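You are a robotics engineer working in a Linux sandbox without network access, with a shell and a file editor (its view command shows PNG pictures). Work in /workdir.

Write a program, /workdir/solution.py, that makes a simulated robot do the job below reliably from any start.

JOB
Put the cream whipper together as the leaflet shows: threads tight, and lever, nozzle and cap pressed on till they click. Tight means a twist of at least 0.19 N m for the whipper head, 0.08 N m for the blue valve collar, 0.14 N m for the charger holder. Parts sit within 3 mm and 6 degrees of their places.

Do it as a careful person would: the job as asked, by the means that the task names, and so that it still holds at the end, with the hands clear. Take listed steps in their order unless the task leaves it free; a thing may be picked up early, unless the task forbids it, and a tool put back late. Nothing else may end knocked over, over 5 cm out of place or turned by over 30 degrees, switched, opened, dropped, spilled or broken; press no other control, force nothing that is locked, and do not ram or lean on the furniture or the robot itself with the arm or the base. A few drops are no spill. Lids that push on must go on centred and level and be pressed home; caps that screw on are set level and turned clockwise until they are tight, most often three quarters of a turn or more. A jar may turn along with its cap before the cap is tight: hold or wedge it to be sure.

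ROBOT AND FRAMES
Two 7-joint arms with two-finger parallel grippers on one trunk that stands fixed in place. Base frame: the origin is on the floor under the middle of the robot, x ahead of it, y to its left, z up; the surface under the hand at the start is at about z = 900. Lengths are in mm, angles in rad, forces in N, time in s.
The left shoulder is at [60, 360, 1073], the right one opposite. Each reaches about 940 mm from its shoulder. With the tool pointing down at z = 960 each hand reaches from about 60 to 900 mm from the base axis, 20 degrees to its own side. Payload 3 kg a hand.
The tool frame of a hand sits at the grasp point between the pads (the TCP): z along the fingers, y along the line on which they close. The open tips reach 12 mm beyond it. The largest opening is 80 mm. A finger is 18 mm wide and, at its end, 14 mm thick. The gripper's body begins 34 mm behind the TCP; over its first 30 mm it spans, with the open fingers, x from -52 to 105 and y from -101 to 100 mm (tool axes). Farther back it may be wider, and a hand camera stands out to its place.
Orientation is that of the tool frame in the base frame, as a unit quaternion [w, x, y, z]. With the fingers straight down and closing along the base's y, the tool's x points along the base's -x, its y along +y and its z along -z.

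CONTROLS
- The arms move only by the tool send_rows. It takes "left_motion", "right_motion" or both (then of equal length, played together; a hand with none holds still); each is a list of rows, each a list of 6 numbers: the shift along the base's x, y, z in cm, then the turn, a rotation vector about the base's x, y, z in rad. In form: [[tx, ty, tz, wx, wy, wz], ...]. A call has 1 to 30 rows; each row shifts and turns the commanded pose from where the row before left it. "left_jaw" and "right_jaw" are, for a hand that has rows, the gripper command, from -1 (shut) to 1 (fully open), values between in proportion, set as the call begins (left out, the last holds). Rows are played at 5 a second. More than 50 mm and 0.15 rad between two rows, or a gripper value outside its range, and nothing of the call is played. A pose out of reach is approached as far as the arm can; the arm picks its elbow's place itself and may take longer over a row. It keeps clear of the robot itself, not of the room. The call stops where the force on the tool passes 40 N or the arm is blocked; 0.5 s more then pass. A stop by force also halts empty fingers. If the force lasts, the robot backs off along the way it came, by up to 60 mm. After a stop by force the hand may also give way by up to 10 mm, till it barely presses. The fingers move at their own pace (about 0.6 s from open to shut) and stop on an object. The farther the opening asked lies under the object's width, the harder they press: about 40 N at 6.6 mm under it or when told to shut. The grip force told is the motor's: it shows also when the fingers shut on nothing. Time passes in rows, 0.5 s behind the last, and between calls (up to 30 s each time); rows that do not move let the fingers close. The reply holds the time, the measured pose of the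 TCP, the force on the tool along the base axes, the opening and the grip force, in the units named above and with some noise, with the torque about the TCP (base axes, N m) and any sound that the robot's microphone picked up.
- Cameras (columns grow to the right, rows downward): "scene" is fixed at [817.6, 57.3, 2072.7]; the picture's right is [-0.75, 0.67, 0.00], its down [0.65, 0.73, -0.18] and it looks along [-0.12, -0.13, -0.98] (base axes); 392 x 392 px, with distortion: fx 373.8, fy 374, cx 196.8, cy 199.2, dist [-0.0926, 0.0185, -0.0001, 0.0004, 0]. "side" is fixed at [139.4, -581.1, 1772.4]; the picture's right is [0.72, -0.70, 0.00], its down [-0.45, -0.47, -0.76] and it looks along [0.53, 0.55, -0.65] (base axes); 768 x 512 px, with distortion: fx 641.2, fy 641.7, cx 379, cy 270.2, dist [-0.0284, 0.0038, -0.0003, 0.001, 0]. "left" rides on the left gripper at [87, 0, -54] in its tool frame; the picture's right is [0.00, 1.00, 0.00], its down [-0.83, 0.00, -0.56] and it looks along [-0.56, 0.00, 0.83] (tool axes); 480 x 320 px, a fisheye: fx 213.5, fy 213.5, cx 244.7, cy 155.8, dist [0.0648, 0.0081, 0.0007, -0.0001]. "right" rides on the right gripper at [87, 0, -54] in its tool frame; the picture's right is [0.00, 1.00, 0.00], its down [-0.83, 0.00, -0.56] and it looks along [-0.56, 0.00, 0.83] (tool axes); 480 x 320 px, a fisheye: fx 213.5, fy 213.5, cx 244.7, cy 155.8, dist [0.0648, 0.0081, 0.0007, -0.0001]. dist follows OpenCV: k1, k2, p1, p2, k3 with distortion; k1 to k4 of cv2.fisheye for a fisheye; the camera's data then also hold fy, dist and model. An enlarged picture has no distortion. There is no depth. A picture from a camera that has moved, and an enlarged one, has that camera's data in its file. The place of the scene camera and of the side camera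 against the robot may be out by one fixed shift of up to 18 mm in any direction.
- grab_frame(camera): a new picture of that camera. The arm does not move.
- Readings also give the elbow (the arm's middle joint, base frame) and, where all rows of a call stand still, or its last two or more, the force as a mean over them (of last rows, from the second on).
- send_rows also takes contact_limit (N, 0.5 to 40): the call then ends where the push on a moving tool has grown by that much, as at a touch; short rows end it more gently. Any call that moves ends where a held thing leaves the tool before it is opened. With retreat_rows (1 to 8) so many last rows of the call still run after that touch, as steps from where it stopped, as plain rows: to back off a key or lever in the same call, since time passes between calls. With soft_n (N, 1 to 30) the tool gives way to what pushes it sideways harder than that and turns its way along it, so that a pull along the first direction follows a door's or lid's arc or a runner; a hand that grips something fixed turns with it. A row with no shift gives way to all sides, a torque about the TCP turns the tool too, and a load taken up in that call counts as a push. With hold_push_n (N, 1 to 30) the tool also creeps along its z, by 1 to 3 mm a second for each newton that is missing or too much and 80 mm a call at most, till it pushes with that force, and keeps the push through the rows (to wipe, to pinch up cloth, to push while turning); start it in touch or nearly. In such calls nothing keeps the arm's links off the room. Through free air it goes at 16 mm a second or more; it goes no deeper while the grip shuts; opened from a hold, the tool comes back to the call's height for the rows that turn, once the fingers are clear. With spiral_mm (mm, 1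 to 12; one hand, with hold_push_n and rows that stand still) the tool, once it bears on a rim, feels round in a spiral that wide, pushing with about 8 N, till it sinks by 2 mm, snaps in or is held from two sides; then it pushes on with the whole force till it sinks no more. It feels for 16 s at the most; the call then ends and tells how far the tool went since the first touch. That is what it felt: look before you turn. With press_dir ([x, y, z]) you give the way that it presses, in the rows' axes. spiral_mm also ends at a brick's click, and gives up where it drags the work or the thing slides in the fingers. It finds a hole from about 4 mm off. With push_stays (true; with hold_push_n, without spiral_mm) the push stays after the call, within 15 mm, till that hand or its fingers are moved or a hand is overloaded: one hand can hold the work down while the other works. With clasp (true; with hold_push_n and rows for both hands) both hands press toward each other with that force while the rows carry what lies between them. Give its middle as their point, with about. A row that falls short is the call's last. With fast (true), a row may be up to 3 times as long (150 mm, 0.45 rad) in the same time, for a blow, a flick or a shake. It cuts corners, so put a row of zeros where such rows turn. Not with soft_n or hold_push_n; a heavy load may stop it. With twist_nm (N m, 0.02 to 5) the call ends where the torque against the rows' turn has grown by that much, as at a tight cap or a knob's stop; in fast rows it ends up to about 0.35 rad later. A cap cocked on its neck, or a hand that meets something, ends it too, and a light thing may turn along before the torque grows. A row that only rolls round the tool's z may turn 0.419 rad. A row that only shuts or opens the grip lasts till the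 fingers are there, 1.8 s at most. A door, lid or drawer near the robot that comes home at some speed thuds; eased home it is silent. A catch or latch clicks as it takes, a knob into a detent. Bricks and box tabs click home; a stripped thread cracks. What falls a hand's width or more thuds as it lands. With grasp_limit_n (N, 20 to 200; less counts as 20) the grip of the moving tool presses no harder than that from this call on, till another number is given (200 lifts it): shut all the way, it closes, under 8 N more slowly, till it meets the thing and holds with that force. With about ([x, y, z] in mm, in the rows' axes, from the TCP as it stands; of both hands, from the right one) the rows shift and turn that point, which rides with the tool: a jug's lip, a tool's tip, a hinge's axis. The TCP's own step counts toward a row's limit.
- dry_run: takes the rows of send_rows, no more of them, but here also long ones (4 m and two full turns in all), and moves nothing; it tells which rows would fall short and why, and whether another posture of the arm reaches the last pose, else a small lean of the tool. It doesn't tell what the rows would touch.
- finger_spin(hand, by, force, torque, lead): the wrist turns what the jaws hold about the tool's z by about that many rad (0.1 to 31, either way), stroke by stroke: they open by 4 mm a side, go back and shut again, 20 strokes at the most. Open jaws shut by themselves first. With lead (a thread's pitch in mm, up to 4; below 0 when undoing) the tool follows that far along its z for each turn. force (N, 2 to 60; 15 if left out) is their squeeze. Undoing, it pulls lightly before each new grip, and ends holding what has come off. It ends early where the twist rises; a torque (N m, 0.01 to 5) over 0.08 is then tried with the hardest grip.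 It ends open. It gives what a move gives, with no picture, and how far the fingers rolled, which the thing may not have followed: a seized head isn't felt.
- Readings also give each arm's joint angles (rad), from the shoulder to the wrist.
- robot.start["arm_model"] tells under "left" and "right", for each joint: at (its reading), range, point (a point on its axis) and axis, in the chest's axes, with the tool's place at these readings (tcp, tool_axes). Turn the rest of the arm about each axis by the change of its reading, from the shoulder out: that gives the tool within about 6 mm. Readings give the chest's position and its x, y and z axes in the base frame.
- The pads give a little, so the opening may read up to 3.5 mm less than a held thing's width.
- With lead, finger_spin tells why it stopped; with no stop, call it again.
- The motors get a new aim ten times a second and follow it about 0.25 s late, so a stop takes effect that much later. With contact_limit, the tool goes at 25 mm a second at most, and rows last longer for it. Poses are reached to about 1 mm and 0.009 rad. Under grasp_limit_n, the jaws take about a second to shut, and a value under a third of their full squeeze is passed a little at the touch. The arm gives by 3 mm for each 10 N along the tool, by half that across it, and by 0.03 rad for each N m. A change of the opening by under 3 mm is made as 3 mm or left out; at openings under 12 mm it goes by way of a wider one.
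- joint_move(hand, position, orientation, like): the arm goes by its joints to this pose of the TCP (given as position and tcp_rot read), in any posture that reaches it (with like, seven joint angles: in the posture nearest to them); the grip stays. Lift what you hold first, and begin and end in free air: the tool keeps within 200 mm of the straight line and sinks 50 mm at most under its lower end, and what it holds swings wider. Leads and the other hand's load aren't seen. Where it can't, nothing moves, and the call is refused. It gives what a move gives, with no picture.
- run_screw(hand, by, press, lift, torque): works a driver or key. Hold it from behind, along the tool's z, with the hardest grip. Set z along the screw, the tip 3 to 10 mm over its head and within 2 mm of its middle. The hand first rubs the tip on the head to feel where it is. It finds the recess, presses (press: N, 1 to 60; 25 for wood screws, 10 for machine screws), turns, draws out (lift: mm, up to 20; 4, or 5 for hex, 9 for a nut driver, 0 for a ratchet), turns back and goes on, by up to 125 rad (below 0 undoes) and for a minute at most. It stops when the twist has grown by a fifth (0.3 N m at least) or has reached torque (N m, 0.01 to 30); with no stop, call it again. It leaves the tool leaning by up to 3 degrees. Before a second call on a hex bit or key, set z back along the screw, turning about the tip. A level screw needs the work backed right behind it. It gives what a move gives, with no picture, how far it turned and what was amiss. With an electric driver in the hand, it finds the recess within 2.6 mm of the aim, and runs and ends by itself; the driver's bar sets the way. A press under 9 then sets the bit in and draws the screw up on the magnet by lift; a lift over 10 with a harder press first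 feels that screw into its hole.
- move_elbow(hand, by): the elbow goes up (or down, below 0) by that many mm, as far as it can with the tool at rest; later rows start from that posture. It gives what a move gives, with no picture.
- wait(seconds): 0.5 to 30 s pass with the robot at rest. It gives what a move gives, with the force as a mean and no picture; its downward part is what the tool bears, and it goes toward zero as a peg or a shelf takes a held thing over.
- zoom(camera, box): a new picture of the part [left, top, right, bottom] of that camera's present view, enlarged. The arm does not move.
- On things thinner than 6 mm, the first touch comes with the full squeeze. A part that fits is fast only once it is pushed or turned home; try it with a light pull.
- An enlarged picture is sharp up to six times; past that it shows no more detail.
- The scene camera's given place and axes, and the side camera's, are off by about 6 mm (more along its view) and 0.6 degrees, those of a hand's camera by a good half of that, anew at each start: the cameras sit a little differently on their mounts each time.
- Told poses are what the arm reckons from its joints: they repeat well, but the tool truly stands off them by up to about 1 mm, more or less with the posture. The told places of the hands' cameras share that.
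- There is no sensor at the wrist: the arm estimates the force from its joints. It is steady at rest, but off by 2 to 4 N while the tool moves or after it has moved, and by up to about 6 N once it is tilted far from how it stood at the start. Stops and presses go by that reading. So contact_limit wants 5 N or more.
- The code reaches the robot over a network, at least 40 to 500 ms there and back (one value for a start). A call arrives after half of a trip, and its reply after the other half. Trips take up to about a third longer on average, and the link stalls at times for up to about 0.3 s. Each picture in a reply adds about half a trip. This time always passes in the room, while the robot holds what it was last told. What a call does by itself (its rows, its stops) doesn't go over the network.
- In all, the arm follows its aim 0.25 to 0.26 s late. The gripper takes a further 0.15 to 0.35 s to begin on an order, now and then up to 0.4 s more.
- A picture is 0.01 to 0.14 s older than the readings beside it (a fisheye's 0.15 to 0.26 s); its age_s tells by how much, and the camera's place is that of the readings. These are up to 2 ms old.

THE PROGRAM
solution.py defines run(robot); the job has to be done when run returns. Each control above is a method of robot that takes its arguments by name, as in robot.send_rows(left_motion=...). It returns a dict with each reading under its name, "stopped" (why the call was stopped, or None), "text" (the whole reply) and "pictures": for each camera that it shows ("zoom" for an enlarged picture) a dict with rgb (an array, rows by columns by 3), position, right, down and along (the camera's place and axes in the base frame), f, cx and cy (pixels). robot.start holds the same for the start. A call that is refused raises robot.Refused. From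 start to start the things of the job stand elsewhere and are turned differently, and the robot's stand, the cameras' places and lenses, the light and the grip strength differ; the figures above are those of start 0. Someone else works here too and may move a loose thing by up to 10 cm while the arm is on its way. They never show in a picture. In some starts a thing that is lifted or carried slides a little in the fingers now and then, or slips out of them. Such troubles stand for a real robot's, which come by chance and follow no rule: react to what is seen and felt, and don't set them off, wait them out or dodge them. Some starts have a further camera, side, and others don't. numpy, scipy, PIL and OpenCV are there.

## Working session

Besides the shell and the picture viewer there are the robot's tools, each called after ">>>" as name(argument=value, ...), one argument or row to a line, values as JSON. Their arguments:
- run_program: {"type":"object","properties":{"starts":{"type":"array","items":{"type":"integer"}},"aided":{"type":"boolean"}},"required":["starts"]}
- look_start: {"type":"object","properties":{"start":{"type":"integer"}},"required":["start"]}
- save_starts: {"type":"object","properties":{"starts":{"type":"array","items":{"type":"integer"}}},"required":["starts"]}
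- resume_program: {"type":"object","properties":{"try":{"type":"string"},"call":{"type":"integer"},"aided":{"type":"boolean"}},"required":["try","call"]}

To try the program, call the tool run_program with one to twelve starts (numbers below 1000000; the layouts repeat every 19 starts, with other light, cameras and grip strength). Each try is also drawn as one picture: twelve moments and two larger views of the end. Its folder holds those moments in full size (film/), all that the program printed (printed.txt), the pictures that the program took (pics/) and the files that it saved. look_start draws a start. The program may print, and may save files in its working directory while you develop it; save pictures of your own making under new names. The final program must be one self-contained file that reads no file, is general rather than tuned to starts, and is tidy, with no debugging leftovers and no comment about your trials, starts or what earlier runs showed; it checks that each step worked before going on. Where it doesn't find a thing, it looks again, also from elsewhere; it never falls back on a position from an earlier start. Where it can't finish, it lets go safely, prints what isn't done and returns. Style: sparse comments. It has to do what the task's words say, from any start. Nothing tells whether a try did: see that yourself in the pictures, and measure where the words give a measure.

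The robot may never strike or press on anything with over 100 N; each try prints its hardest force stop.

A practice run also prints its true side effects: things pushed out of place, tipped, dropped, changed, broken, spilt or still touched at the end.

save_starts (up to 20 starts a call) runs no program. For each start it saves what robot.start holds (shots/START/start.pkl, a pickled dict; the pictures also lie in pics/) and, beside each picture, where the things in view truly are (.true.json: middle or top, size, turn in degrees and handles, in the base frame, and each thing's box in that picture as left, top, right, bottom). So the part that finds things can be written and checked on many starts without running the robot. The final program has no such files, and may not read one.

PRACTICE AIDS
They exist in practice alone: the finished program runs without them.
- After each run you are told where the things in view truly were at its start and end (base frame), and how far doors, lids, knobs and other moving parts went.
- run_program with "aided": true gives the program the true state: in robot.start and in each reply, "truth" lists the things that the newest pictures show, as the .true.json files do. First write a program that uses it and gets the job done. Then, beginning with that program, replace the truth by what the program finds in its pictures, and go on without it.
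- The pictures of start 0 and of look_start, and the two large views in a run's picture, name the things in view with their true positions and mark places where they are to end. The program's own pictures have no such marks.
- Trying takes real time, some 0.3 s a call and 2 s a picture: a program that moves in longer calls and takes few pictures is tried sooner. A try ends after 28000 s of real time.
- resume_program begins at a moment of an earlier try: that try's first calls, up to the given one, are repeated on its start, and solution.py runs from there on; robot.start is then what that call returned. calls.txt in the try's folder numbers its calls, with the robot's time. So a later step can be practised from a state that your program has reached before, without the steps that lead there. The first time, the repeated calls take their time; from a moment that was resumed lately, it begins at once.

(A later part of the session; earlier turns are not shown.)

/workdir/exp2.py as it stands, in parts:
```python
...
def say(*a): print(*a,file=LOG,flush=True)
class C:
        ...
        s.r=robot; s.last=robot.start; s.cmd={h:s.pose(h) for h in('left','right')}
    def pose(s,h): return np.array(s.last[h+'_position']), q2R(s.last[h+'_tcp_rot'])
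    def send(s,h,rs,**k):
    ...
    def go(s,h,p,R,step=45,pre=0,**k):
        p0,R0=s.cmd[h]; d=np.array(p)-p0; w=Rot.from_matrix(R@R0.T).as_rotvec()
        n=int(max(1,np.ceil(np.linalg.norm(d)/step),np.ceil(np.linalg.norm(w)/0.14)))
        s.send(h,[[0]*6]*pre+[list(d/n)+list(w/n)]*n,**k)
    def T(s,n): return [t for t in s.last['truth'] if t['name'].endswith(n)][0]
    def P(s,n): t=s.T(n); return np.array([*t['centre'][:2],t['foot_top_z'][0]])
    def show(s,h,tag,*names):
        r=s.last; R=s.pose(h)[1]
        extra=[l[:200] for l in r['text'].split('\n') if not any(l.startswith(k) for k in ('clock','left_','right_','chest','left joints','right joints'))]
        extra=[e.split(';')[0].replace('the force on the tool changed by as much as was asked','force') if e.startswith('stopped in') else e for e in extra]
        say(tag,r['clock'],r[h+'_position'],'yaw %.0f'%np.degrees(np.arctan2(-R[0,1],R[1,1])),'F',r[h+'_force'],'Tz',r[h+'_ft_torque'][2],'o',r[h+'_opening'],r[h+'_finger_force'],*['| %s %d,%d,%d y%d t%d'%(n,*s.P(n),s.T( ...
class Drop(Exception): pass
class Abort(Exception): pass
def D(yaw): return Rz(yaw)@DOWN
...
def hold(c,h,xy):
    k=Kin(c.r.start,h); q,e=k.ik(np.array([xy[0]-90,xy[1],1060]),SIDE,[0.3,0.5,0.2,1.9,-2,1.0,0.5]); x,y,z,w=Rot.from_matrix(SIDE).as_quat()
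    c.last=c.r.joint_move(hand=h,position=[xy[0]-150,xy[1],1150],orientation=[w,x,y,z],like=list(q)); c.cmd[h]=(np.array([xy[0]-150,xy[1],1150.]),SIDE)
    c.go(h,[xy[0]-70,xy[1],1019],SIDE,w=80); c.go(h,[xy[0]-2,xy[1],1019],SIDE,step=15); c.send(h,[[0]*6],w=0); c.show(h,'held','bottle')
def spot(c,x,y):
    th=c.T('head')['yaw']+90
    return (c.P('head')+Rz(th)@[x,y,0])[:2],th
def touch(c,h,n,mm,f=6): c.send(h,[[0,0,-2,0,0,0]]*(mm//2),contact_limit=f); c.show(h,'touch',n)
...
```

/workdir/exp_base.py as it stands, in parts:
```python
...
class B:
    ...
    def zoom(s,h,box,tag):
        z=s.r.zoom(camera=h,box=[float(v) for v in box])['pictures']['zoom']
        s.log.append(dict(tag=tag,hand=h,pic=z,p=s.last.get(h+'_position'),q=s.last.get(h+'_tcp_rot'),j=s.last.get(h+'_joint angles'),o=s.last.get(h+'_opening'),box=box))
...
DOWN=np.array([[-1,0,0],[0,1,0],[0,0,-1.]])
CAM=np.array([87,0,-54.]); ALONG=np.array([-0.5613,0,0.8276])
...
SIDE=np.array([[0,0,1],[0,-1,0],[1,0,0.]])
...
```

View /workdir/start0/pics/000_side.png

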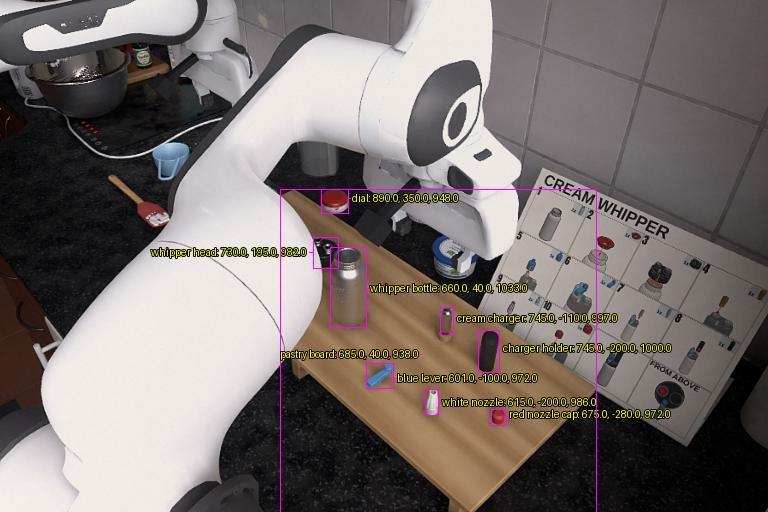

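```bash
cd /workdir && cat mont.py && ls runs runs/010_start0 runs/010_start0/pics | head -120 && python mont.py 3 480 shots/0/pics/*scene.png shots/0/pics/*left.png shots/0/pics/*right.png shots/4/pics/*scene.png shots/4/pics/*left.png shots/4/pics/*right.png shots/8/pics/*scene.png shots/8/pics/*left.png shots/8/pics/*right.png
```

```text
import sys,cv2,numpy as np
# usage: mont.py cols width [rot] files...
a=sys.argv[1:]; cols=int(a[0]); w=int(a[1]); a=a[2:]
rot=a[0]=='rot'
if rot: a=a[1:]
ims=[]
for f in a:
    im=cv2.imread(f)
    if rot: im=im[::-1,::-1].copy()
    h=int(round(w*2/3))
    s=min(w/im.shape[1],h/im.shape[0]); im=cv2.resize(im,None,fx=s,fy=s,interpolation=cv2.INTER_AREA if s<1 else cv2.INTER_CUBIC)
    o=np.zeros((h,w,3),np.uint8); o[:min(h,im.shape[0]),:min(w,im.shape[1])]=im[:h,:w]
    cv2.putText(o,f.split('/')[-1][:-4],(3,14),0,0.45,(0,255,0),1); ims.append(o)
while len(ims)%cols: ims.append(ims[0]*0)
cv2.imwrite('/workdir/tmp/m.png',np.vstack([np.hstack(ims[i:i+cols]) for i in range(0,len(ims),cols)]))
runs:
002_start0
003_start0
004_start0
005_start1
006_start0
006_start2
006_start3
007_start0
007_start1
007_start4
007_start5
007_start6
007_start7
008_start0
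008_start2
009_start0
010_start0
010_start1
010_start10
010_start13
010_start15
010_start17
010_start4
010_start8

runs/010_start0:
calls.txt
film
film.png
log.pkl
pics
printed.txt
solution.py

runs/010_start0/pics:
000_left.json
000_left.png
000_right.json
000_right.png
000_scene.json
000_scene.png
000_side.json
000_side.png
002_zoom.json
002_zoom.png
003_zoom.json
003_zoom.png
005_zoom.json
005_zoom.png
006_zoom.json
006_zoom.png
009_zoom.json
009_zoom.png
010_zoom.json
010_zoom.png
011_zoom.json
011_zoom.png
012_zoom.json
012_zoom.png
014_zoom.json
014_zoom.png
015_zoom.json
015_zoom.png
017_zoom.json
017_zoom.png
018_zoom.json
018_zoom.png
021_zoom.json
021_zoom.png
022_zoom.json
022_zoom.png
023_zoom.json
023_zoom.png
024_zoom.json
024_zoom.png
027_zoom.json
027_zoom.png
028_zoom.json
028_zoom.png
033_zoom.json
033_zoom.png
034_zoom.json
034_zoom.png
036_zoom.json
036_zoom.png
037_zoom.json
037_zoom.png
042_zoom.json
042_zoom.png
043_zoom.json
043_zoom.png
046_zoom.json
046_zoom.png
047_zoom.json
047_zoom.png
052_zoom.json
052_zoom.png
053_zoom.json
053_zoom.png
055_zoom.json
055_zoom.png
056_zoom.json
056_zoom.png
061_zoom.json
061_zoom.png
062_zoom.json
062_zoom.png
065_zoom.json
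065_zoom.png
066_zoom.json
066_zoom.png
069_zoom.json
069_zoom.png
072_zoom.json
072_zoom.png
```

View /workdir/tmp/m.png

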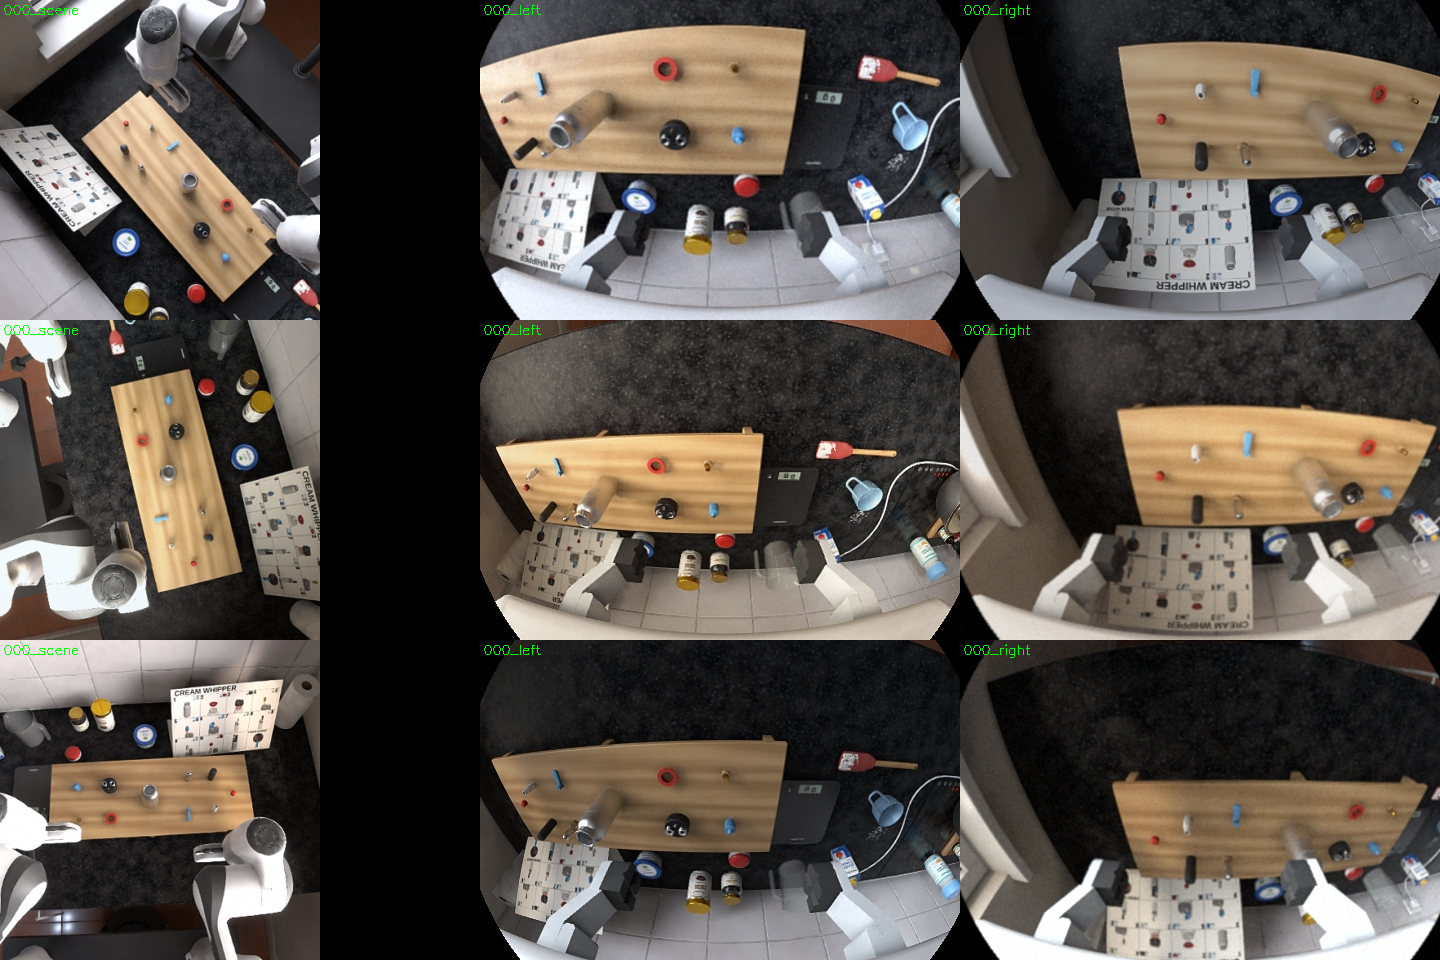

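```bash
cd /workdir && cat > tmp/a.py <<'E'
import pickle,cv2,numpy as np
ims=[]
for s in (0,4,8):
    L=pickle.load(open(f'runs/010_start{s}/log.pkl','rb'))
    ims.append(np.vstack([L[0]['pic']['rgb'],L[1]['pic']['rgb']]))
    print({k:v for k,v in L[0]['pic'].items() if k!='rgb'},L[0]['pic']['rgb'].shape)
cv2.imwrite('tmp/m.png',np.hstack(ims)[...,::-1])
st=pickle.load(open('shots/0/start.pkl','rb'))
print({k:v for k,v in st['pictures']['left'].items() if k!='rgb'})
print(st['arm_model']['left'])
E
python tmp/a.py
```

```text
{'position': array([ 537.4,  234.6, 1263.1]), 'right': array([-2.e-04,  1.e+00, -3.e-04]), 'down': array([8.275e-01, 4.000e-04, 5.616e-01]), 'along': array([ 5.616e-01, -1.000e-04, -8.275e-01]), 'f': 250.2, 'cx': 239.2, 'cy': 326.7, 'age_s': 0.195} (480, 480, 3)
{'position': array([ 587.8,   35.6, 1262.5]), 'right': array([ 1.2e-03,  1.0e+00, -3.0e-04]), 'down': array([ 0.8276, -0.0009,  0.5613]), 'along': array([ 0.5613, -0.0009, -0.8276]), 'f': 250.2, 'cx': 239.2, 'cy': 326.7, 'age_s': 0.217} (480, 480, 3)
{'position': array([ 538.7,   34.4, 1262.5]), 'right': array([0.0013, 1.    , 0.    ]), 'down': array([ 0.827 , -0.001 ,  0.5622]), 'along': array([ 5.622e-01, -7.000e-04, -8.270e-01]), 'f': 250.2, 'cx': 239.2, 'cy': 326.7, 'age_s': 0.232} (480, 480, 3)
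{'position': array([ 528.3,  292.6, 1338.9]), 'right': array([-0.e+00,  1.e+00, -2.e-04]), 'down': array([8.276e-01, 1.000e-04, 5.613e-01]), 'along': array([ 5.613e-01, -1.000e-04, -8.276e-01]), 'f': 213.5, 'cx': 244.7, 'cy': 155.8, 'fy': 213.5, 'dist': array([ 0.0648,  0.0081,  0.0007, -0.0001]), 'model': 'fisheye', 'age_s': 0.186}
{'at': [0.07575, 0.03595, 0.04555, 1.46992, -0.00175, 1.63572, 0.12113], 'range': [[-2.86234, 2.86234], [-1.72788, 1.72788], [-2.86234, 2.86234], [0.10472, 3.03687], [-2.86234, 2.86234], [-0.57596, 3.12414], [-3.64774, 2.07694]], 'point': [[60.0, 360.0, 0.0], [60.0, 360.0, 0.0], [71.3, 359.1, 315.8], [153.2, 349.2, 312.8], [528.2, 303.6, 420.1], [528.2, 303.6, 420.1], [615.6, 293.0, 313.1]], 'axis': [[0.0, 0.0, -1.0], [0.0758, 0.9971, 0.0], [-0.0358, 0.0027, -0.9994], [0.1211, 0.9926, -0.0016], [-0.9906, 0.1207, -0.065], [0.1209, 0.9927, 0.0001], [-0.0002, -0.0001, 1.0]], 'slides': [False, False, False, False, False, False, False], 'tcp': [615.6, 293.0, 213.1], 'tool_axes': [[-1.0, 0.0, -0.0002], [0.0, 1.0, 0.0001], [0.0002, 0.0001, -1.0]]}
```

View /workdir/tmp/m.png

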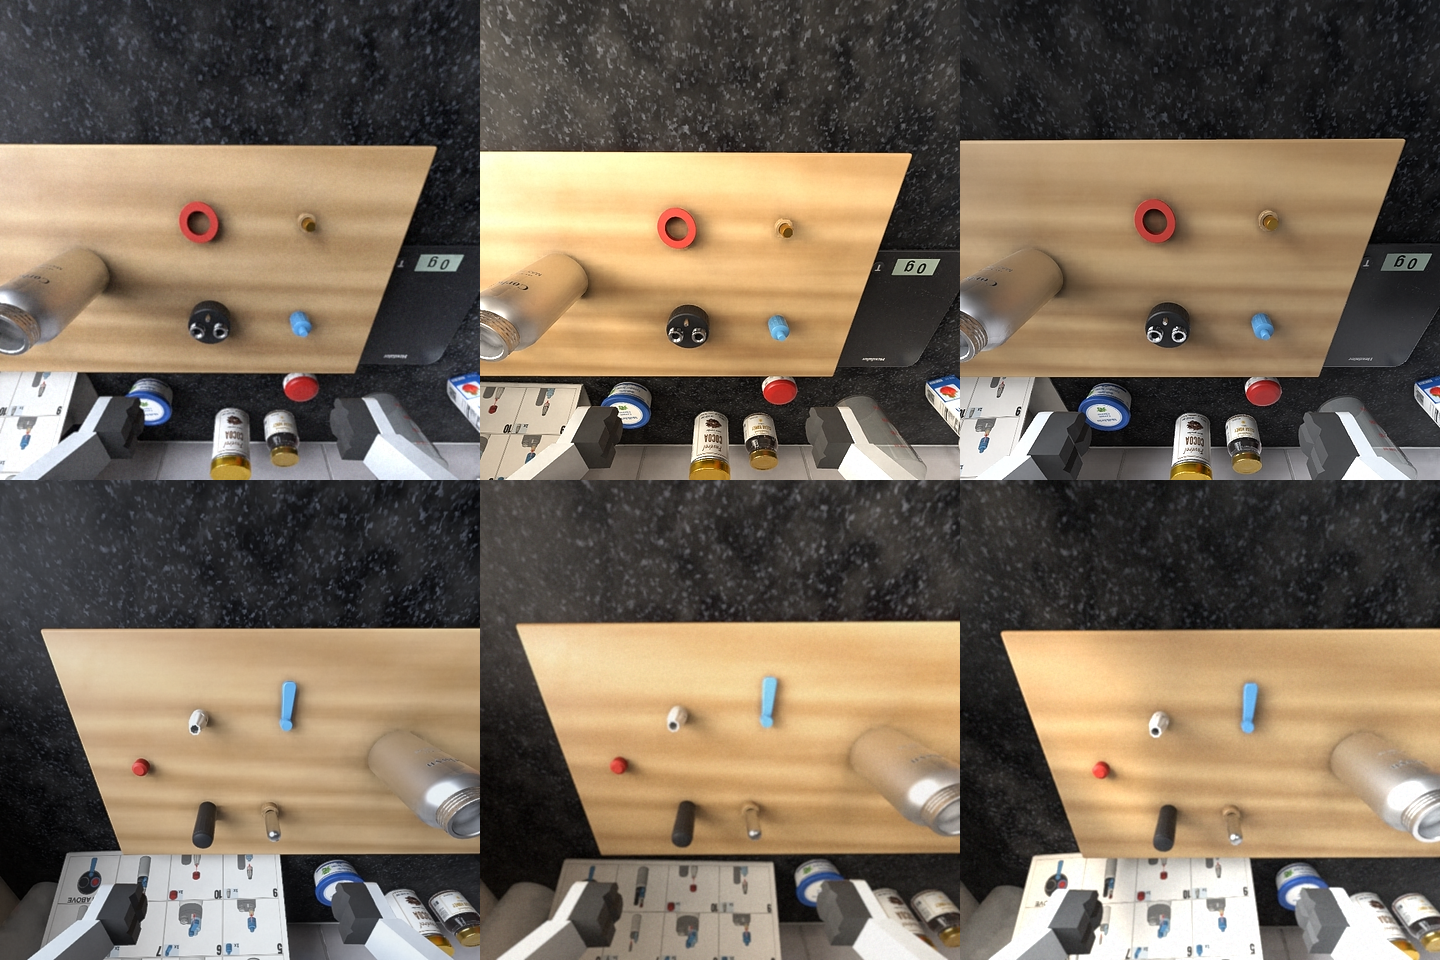

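```bash
cd /workdir && cat > tmp/a.py <<'E'
import pickle,json,glob,numpy as np
for s in range(19):
    st=pickle.load(open(f'shots/{s}/start.pkl','rb'))
    t=json.load(open(glob.glob(f'shots/{s}/pics/*scene.true.json')[0]))
    t=t if isinstance(t,list) else t.get('things',t)
    b=[x for x in t if 'bottle' in x['name']]
    print(s,b[0]['centre'][:2] if b else None,st['left_position'],st['right_position'],'side' in st['pictures'])
print(st['arm_model']['right']['range'][6])
for s,n in ((0,'cap'),(17,'collar')):
    L=pickle.load(open(f'runs/010_start{s}/log.pkl','rb'))
    for e in L[:18]:
        if e.get('n')==n: print(s,e['tag'],e['p'],e['true'])
E
python tmp/a.py; grep -n "gasket" runs/008_start2/log.txt | head -3 | cut -c1-250; cut -c1-260 runs/009_start0/log.txt | tail -12
```

```text
0 [660.0, 40.0] [615.6, 292.8, 1286.0] [588.5, -194.6, 1302.7] True
1 [660.0, -60.0] [473.2, 106.5, 1264.7] [559.8, -272.6, 1269.0] True
2 [660.0, -10.0] [450.5, 180.0, 1301.6] [526.7, -192.5, 1258.0] True
3 [660.0, -60.0] [531.9, 131.9, 1284.3] [572.0, -305.6, 1275.2] True
4 [710.0, -160.0] [492.8, 143.7, 1323.8] [554.6, -385.5, 1292.9] True
5 [710.0, -160.0] [502.6, 120.2, 1349.8] [547.8, -386.7, 1363.1] True
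6 [660.0, -60.0] [480.4, 181.3, 1346.2] [549.3, -231.3, 1342.1] True
7 [660.0, -60.0] [469.0, 126.5, 1308.7] [499.3, -215.9, 1320.0] True
8 [660.0, -160.0] [472.7, 106.4, 1303.8] [412.9, -365.6, 1259.1] True
9 [660.0, -60.0] [535.4, 193.2, 1321.5] [609.7, -338.5, 1282.3] True
10 [710.0, -10.0] [528.7, 180.8, 1328.8] [542.9, -213.3, 1321.8] True
11 [660.0, -60.0] [503.6, 191.4, 1346.7] [616.6, -270.3, 1263.2] True
12 [660.0, -10.0] [490.0, 177.0, 1269.1] [550.0, -173.2, 1341.1] True
13 [710.0, -160.0] [467.5, 129.9, 1366.0] [482.9, -417.1, 1301.4] True
14 [710.0, -160.0] [472.7, 110.1, 1351.0] [553.9, -316.5, 1262.5] True
15 [660.0, -60.0] [461.3, 150.4, 1352.7] [534.3, -288.8, 1360.1] True
16 [660.0, -10.0] [523.8, 178.7, 1257.3] [475.9, -203.7, 1326.4] True
17 [660.0, -60.0] [472.6, 108.4, 1351.6] [534.6, -308.1, 1301.3] True
18 [660.0, -110.0] [462.2, 148.6, 1343.4] [571.1, -353.9, 1269.8] True
[-3.64774, 2.07694]
0 cal1110 [674.9, -280.3, 1109.8] [ 675. -280.  972.]
0 cal1110 [674.7, -279.8, 1109.9] [ 675. -280.  972.]
0 cal1110 [675.0, -279.8, 1110.0] [ 675. -280.  972.]
0 cal1030 [674.9, -279.5, 1029.9] [ 625. -278.  972.]
0 cal1030 [624.8, -278.0, 1029.9] [ 614. -278.  972.]
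0 cal1030 [614.0, -278.1, 1030.3] [ 614. -278.  972.]
17 cal1110 [729.8, 219.8, 1110.1] [730. 220. 983.]
17 cal1110 [729.7, 220.2, 1110.3] [730. 220. 983.]
17 cal1110 [730.0, 219.8, 1109.9] [730. 220. 983.]
17 cal1030 [729.9, 219.9, 1029.7] [780. 188. 983.]
17 cal1030 [779.8, 187.9, 1029.8] [780. 188. 983.]
17 cal1030 [779.7, 188.2, 1030.3] [780. 188. 983.]
1:picked 6.4 [611.3, 148.9, 979.0] yaw -0 F [-0.3, -1.4, -0.4] Tz -0.09 o 26.9 0.1 | gasket 646,176,964 y-90 t0
spiral 151.7 [597.8, -11.7, 1138.8] yaw 0 F [0.0, -0.8, 1.6] Tz 0.14 o 10.8 40.2 | valve 597,-12,1114 y-82 t9 the left tool went since the first touch: [7.6, 4.7, -12.3] stopped in row 3 (left hand): it sank and bears again, or is held from two sides
touch 153.0 [598.0, -11.7, 1138.6] yaw 0 F [-0.9, -0.7, 1.6] Tz 0.14 o 10.8 40.0 | valve 597,-12,1113 y-82 t9 stopped in row 4 (left hand): force
open 154.1 [598.0, -11.7, 1138.5] yaw 0 F [-0.9, -1.0, 1.3] Tz 0.14 o 23.8 0.1 | valve 596,-12,1112 y-82 t0
left 154.9 [598.0, -12.4, 1179.9] yaw 0 F [-0.9, 0.7, -0.2] Tz 0.08 o 23.8 0.1 | valve 596,-12,1112 y-82 t0
picked 165.9 [729.8, 320.1, 990.0] yaw -0 F [-0.7, -0.4, 0.7] Tz 0.13 o 23.8 39.8 | collar 730,320,964 y-90 t0
over 172.7 [597.7, -12.8, 1175.7] yaw 60 F [-2.5, 1.4, 1.7] Tz 0.0 o 23.8 40.3 | collar 598,-12,1150 y-30 t0
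touch 176.8 [597.0, -12.1, 1149.6] yaw 60 F [-2.4, 0.1, 3.3] Tz 0.08 o 23.8 39.9 | collar 597,-12,1124 y-30 t0 stopped in row 16 (left hand): force
spiral 179.4 [596.4, -12.2, 1144.0] yaw 60 F [-1.3, 0.0, 1.2] Tz 0.04 o 23.8 40.3 | collar 596,-12,1118 y-30 t0 the left tool went since the first touch: [-0.5, 0.1, -5.2] stopped in row 3 (left hand): it sank and bears again, or is held from two sides
spin 252.0 [596.1, -12.5, 1140.1] yaw -75 F [-1.6, 0.1, 1.8] Tz 0.05 o 37.4 0.0 | collar 596,-12,1113 y-30 t0 | head 585,-1,1087 y134 t0 fingers rolled: 18.832 strokes: 8 stopped: the twist at the wrist rose to the torque asked for
spin 264.9 [596.1, -12.0, 1140.0] yaw -76 F [-1.7, 0.8, 1.0] Tz 0.08 o 37.4 0.1 | collar 596,-12,1113 y-30 t0 | head 585,-1,1087 y134 t0 fingers rolled: 0.017 strokes: 2 stopped: the twist at the wrist rose to the torque asked for
open 265.7 [596.1, -12.1, 1140.0] yaw -76 F [-1.5, 0.9, 1.0] Tz 0.07 o 37.4 0.1 | collar 596,-12,1113 y-30 t0
left 266.8 [595.9, -12.4, 1190.0] yaw -76 F [0.3, 0.1, 1.3] Tz 0.04 o 37.4 0.0 | collar 596,-12,1113 y-30 t0
```

```bash
cd /workdir && cat > exp3.py <<'E'
PICS=[]
def shot(c,h,P,mm,tag,n):
    p,R=c.pose(h); d=R.T@(np.array(P,float)-p)-CAM; half=max(39,213.5*mm/np.linalg.norm(d))
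    q=np.array([d[1],d@[-0.8276,0,-0.5613],d@ALONG]); r=np.hypot(q[0],q[1]); th=np.arctan2(r,q[2]); uv=q[:2]/max(r,1e-6)*213.5*th*(1+0.0648*th**2)+[244.7,155.8]
    box=[float(v) for v in (max(0,uv[0]-half),max(0,uv[1]-half),min(480,uv[0]+half),min(320,uv[1]+half))]
    z=c.r.zoom(camera=h,box=box)
    PICS.append(dict(tag=tag,n=n,hand=h,pic=z['pictures']['zoom'],p=c.last[h+'_position'],q=c.last[h+'_tcp_rot'],o=c.last[h+'_opening'],box=box,truth=c.last['truth']))
def pick3(c,h,n,dz,w,shut=0,off=0,top=1150,yaw=0):
    for i in range(3):
        try:
            g=c.P(n)+[off,0,0]; z=964+dz
            c.go(h,[min(g[0],620),g[1],max(z+60,min(1250,c.cmd[h][0][2]))],D(yaw),w=w+18); c.go(h,[g[0],g[1],z+50],D(yaw))
            c.last=c.r.wait(seconds=0.5); g2=c.P(n)+[off,0,0]
            if np.linalg.norm(g2-g)>3: c.last=c.r.wait(seconds=1); g2=c.P(n)+[off,0,0]; say('MOVED',n,g,g2)
            g=g2; c.go(h,[g[0],g[1],z+40],D(yaw)); shot(c,h,[g[0]-off/2,g[1],964+dz*.7],max(w*.8,dz*.8,off*2.5),'pre',n); c.go(h,[g[0],g[1],z],D(yaw),step=10)
            c.send(h,[[0]*6],w=shut); c.show(h,'picked',n)
            c.go(h,[g[0],g[1],z+24],D(yaw),step=12); shot(c,h,[g[0]-off/2,g[1],988+dz*.6],max(w*.8,dz*.8,off*2.5),'lifted',n)
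            c.go(h,[min(g[0],620),g[1],1060+dz],D(yaw)); c.go(h,[min(g[0],620),g[1],top+dz],D(yaw)); c.show(h,'up',n)
            if c.P(n)[2]<1000: raise Abort()
            return
        except Drop:
            c.last=c.r.wait(seconds=2); c.show(h,'dropped',n)
            if c.T(n)['tilt']>10: raise
def turnto(c,h,y0,y1):
    if abs(y1-y0)>170: c.go(h,c.cmd[h][0],D((y0+y1)/2))
def over3(c,h,n,xy,foot,yaw,dz):
    c.go(h,[*xy,c.cmd[h][0][2]],D(yaw)); c.go(h,[*xy,foot+dz],D(yaw)); c.show(h,'over',n)
    shot(c,h,[*xy,foot-5],48,'hover',n)
def seat(c,h,n,zfoot,dz,f):
    c.go(h,[*c.cmd[h][0][:2],zfoot+dz],c.cmd[h][1],step=5,contact_limit=7); c.show(h,'near',n)
    c.send(h,[[0]*6]*3,hold_push_n=f,spiral_mm=3); c.show(h,'spiral',n,'bottle')
def after(c,h,n,w,z,B,yaws):
    c.send(h,[[0]*6],w=w); c.show(h,'open',n); c.go(h,[*c.cmd[h][0][:2],z],c.cmd[h][1],step=20)
    for y in yaws:
        c.go(h,[*B,z],D(y),w=70); shot(c,h,[*B,z-55],55,'after',n)
    c.show(h,'after',n,'head','bottle')
def screw3(c,h,n,w,a0,a1,light,tw,kill):
    y=c.yaw0
    for i in range(16):
        a=np.radians(a1-y); m=int(np.ceil(abs(a)/0.4))
        c.send(h,[[0]*6]+[[0,0,0,0,0,a/m]]*m,twist_nm=light,w=w-3); c.show(h,'turn',n,'bottle')
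        if c.last['stopped']: break
        a=np.radians(a0-a1); m=int(np.ceil(abs(a)/0.4)); y=a0
        c.send(h,[[0]*6]+[[0,0,0,0,0,a/m]]*m,w=w+7)
    c.send(h,[[0]*6],w=w+7); c.go(h,c.cmd[h][0],D((a0+a1)/2+40)); c.show(h,'opened',n)
    c.send(h,[[0,0,0,0,0,-0.03]]*2); c.show(h,'air',n); t0=c.last[h+'_ft_torque'][2]
    c.send(h,[[0]*6],w=0); c.show(h,'shut',n)
    if kill:
        for i in range(28):
            c.send(h,[[0,0,0,0,0,-0.02 if i<10 else -0.06]]); c.show(h,'step',n,'bottle')
            if 'crack' in c.last['text']: break
    else:
        c.send(h,[[0,0,0,0,0,-0.03]]*30,twist_nm=tw); c.show(h,'tight',n,'bottle')
def job(c,v):
    h='left'; B=c.P('bottle')[:2]
    pick3(c,h,'gasket',15,43,shut=27,top=1125); hold(c,'right',B); B=B+[-75,15]
    c.go('right',c.cmd['right'][0]+[0,0,3],SIDE); c.go('right',[B[0]-2,B[1],1022],SIDE,step=20); c.go('right',[B[0]-2,B[1],1018.5],SIDE); c.show('right','slid','bottle')
    B=c.P('bottle')[:2]
    over3(c,h,'gasket',B,1120,0,15); touch(c,h,'gasket',30); after(c,h,'gasket',56,1155,B,(-50,50))
    pick3(c,h,'head',21,58,top=1125); over3(c,h,'head',B,1120,0,21); seat(c,h,'head',1104,21,8)
    c.go(h,c.cmd[h][0],D(0)); c.yaw0=0; screw3(c,h,'head',58.4,47,-47,0.12,0.32,v==4)
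    after(c,h,'head',70,1170,B,(-50,50))
    V,th=spot(c,0,15.5)
    pick3(c,h,'valve',27,12); over3(c,h,'valve',V,1140,0,27); seat(c,h,'valve',1126,27,8); after(c,h,'valve',24,1175,B,(0,))
    pick3(c,h,'collar',26,25,top=1155); over3(c,h,'collar',V,1152,0,26); seat(c,h,'collar',1126,26,8)
    if v==1: c.last=c.r.finger_spin(hand=h,by=25,force=15,torque=0.14,lead=1.5); c.cmd[h]=c.pose(h); c.show(h,'spin','collar','head')
    else: c.go(h,c.cmd[h][0],D(0)); c.yaw0=0; screw3(c,h,'collar',25,50,-170,0.07,0.14,v==3)
    after(c,h,'collar',36,1185,B,(-50,))
    c.go(h,[430,400,1250],DOWN)
    c.send('right',[[0]*6],w=80); c.go('right',c.cmd['right'][0]+[-70,0,0],SIDE,step=20); shot(c,'right',[*B,1030],100,'side','bottle'); c.go('right',[B[0]-150,B[1]-60,1150],SIDE); shot(c,'right',[*B,1100],70,'side','bottle')
    c.last=c.r.joint_move(hand='right',position=[480,-330,1220],orientation=[0,0,1,0],like=c.r.start['right_joint angles']); c.cmd['right']=(np.array([480,-330,1220.]),DOWN); c.show('right','swapped','bottle')
    hold(c,'left',c.P('bottle')[:2]); h='right'; B=c.P('bottle')[:2]
    V,th=spot(c,0,15.5); W,_=spot(c,0,-15.5); Q,_=spot(c,-17.7-6,0); th%=360; say('theta',th)
    pick3(c,h,'lever',14,13,off=13,top=1160); turnto(c,h,0,th); over3(c,h,'lever',Q,1140,th,14); seat(c,h,'lever',1125,14,30); after(c,h,'lever',20,1190,B,(th,90))
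    pick3(c,h,'charger',52,18,top=1160); over3(c,h,'charger',W,1145,th-90,52); seat(c,h,'charger',1126,52,8); after(c,h,'charger',30,1210,B,(0,))
    pick3(c,h,'holder',58,26.6,top=1190); over3(c,h,'holder',W,1190,90,58); seat(c,h,'holder',1126,58,8)
    if v==1: c.last=c.r.finger_spin(hand=h,by=30,force=15,torque=0.23,lead=1.5); c.cmd[h]=c.pose(h); c.show(h,'spin','holder','head')
    else: c.go(h,c.cmd[h][0],D(90)); c.yaw0=90; screw3(c,h,'holder',26.6,170,-50,0.09,0.23,v==2)
    after(c,h,'holder',38,1215,B,(90,))
    pick3(c,h,'nozzle',26,19,top=1195); over3(c,h,'nozzle',V,1165,th-90,26); seat(c,h,'nozzle',1153,26,30); after(c,h,'nozzle',30,1215,B,(90,))
    pick3(c,h,'cap',14,19,top=1200); over3(c,h,'cap',V,1198,th-90,14); seat(c,h,'cap',c.T('nozzle')['foot_top_z'][1]+2,14,30); after(c,h,'cap',30,1220,B,(90,150))
    for n in ('gasket','head','valve','collar','lever','charger','holder','nozzle','cap'):
        try: c.show(h,'final',n)
        except Exception: pass
def run(robot):
    import traceback
    c=C(robot); x=round(robot.start['left_position'][0])
    v={616:0,473:0,450:1,451:1,532:2,480:3,469:4,535:2,504:3,490:4,461:1}.get(x,0); say('variant',v)
    try: job(c,v)
    except Exception as e:
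        say(traceback.format_exc()[-600:]); print('failed',repr(e))
        c.last=robot.wait(seconds=3)
    pickle.dump(PICS,open('log.pkl','wb'))
E
cat exp_base.py exp2.py exp3.py > solution.py && python -c "
import ast;ast.parse(open('solution.py').read())"
```

```text
(no output)
```

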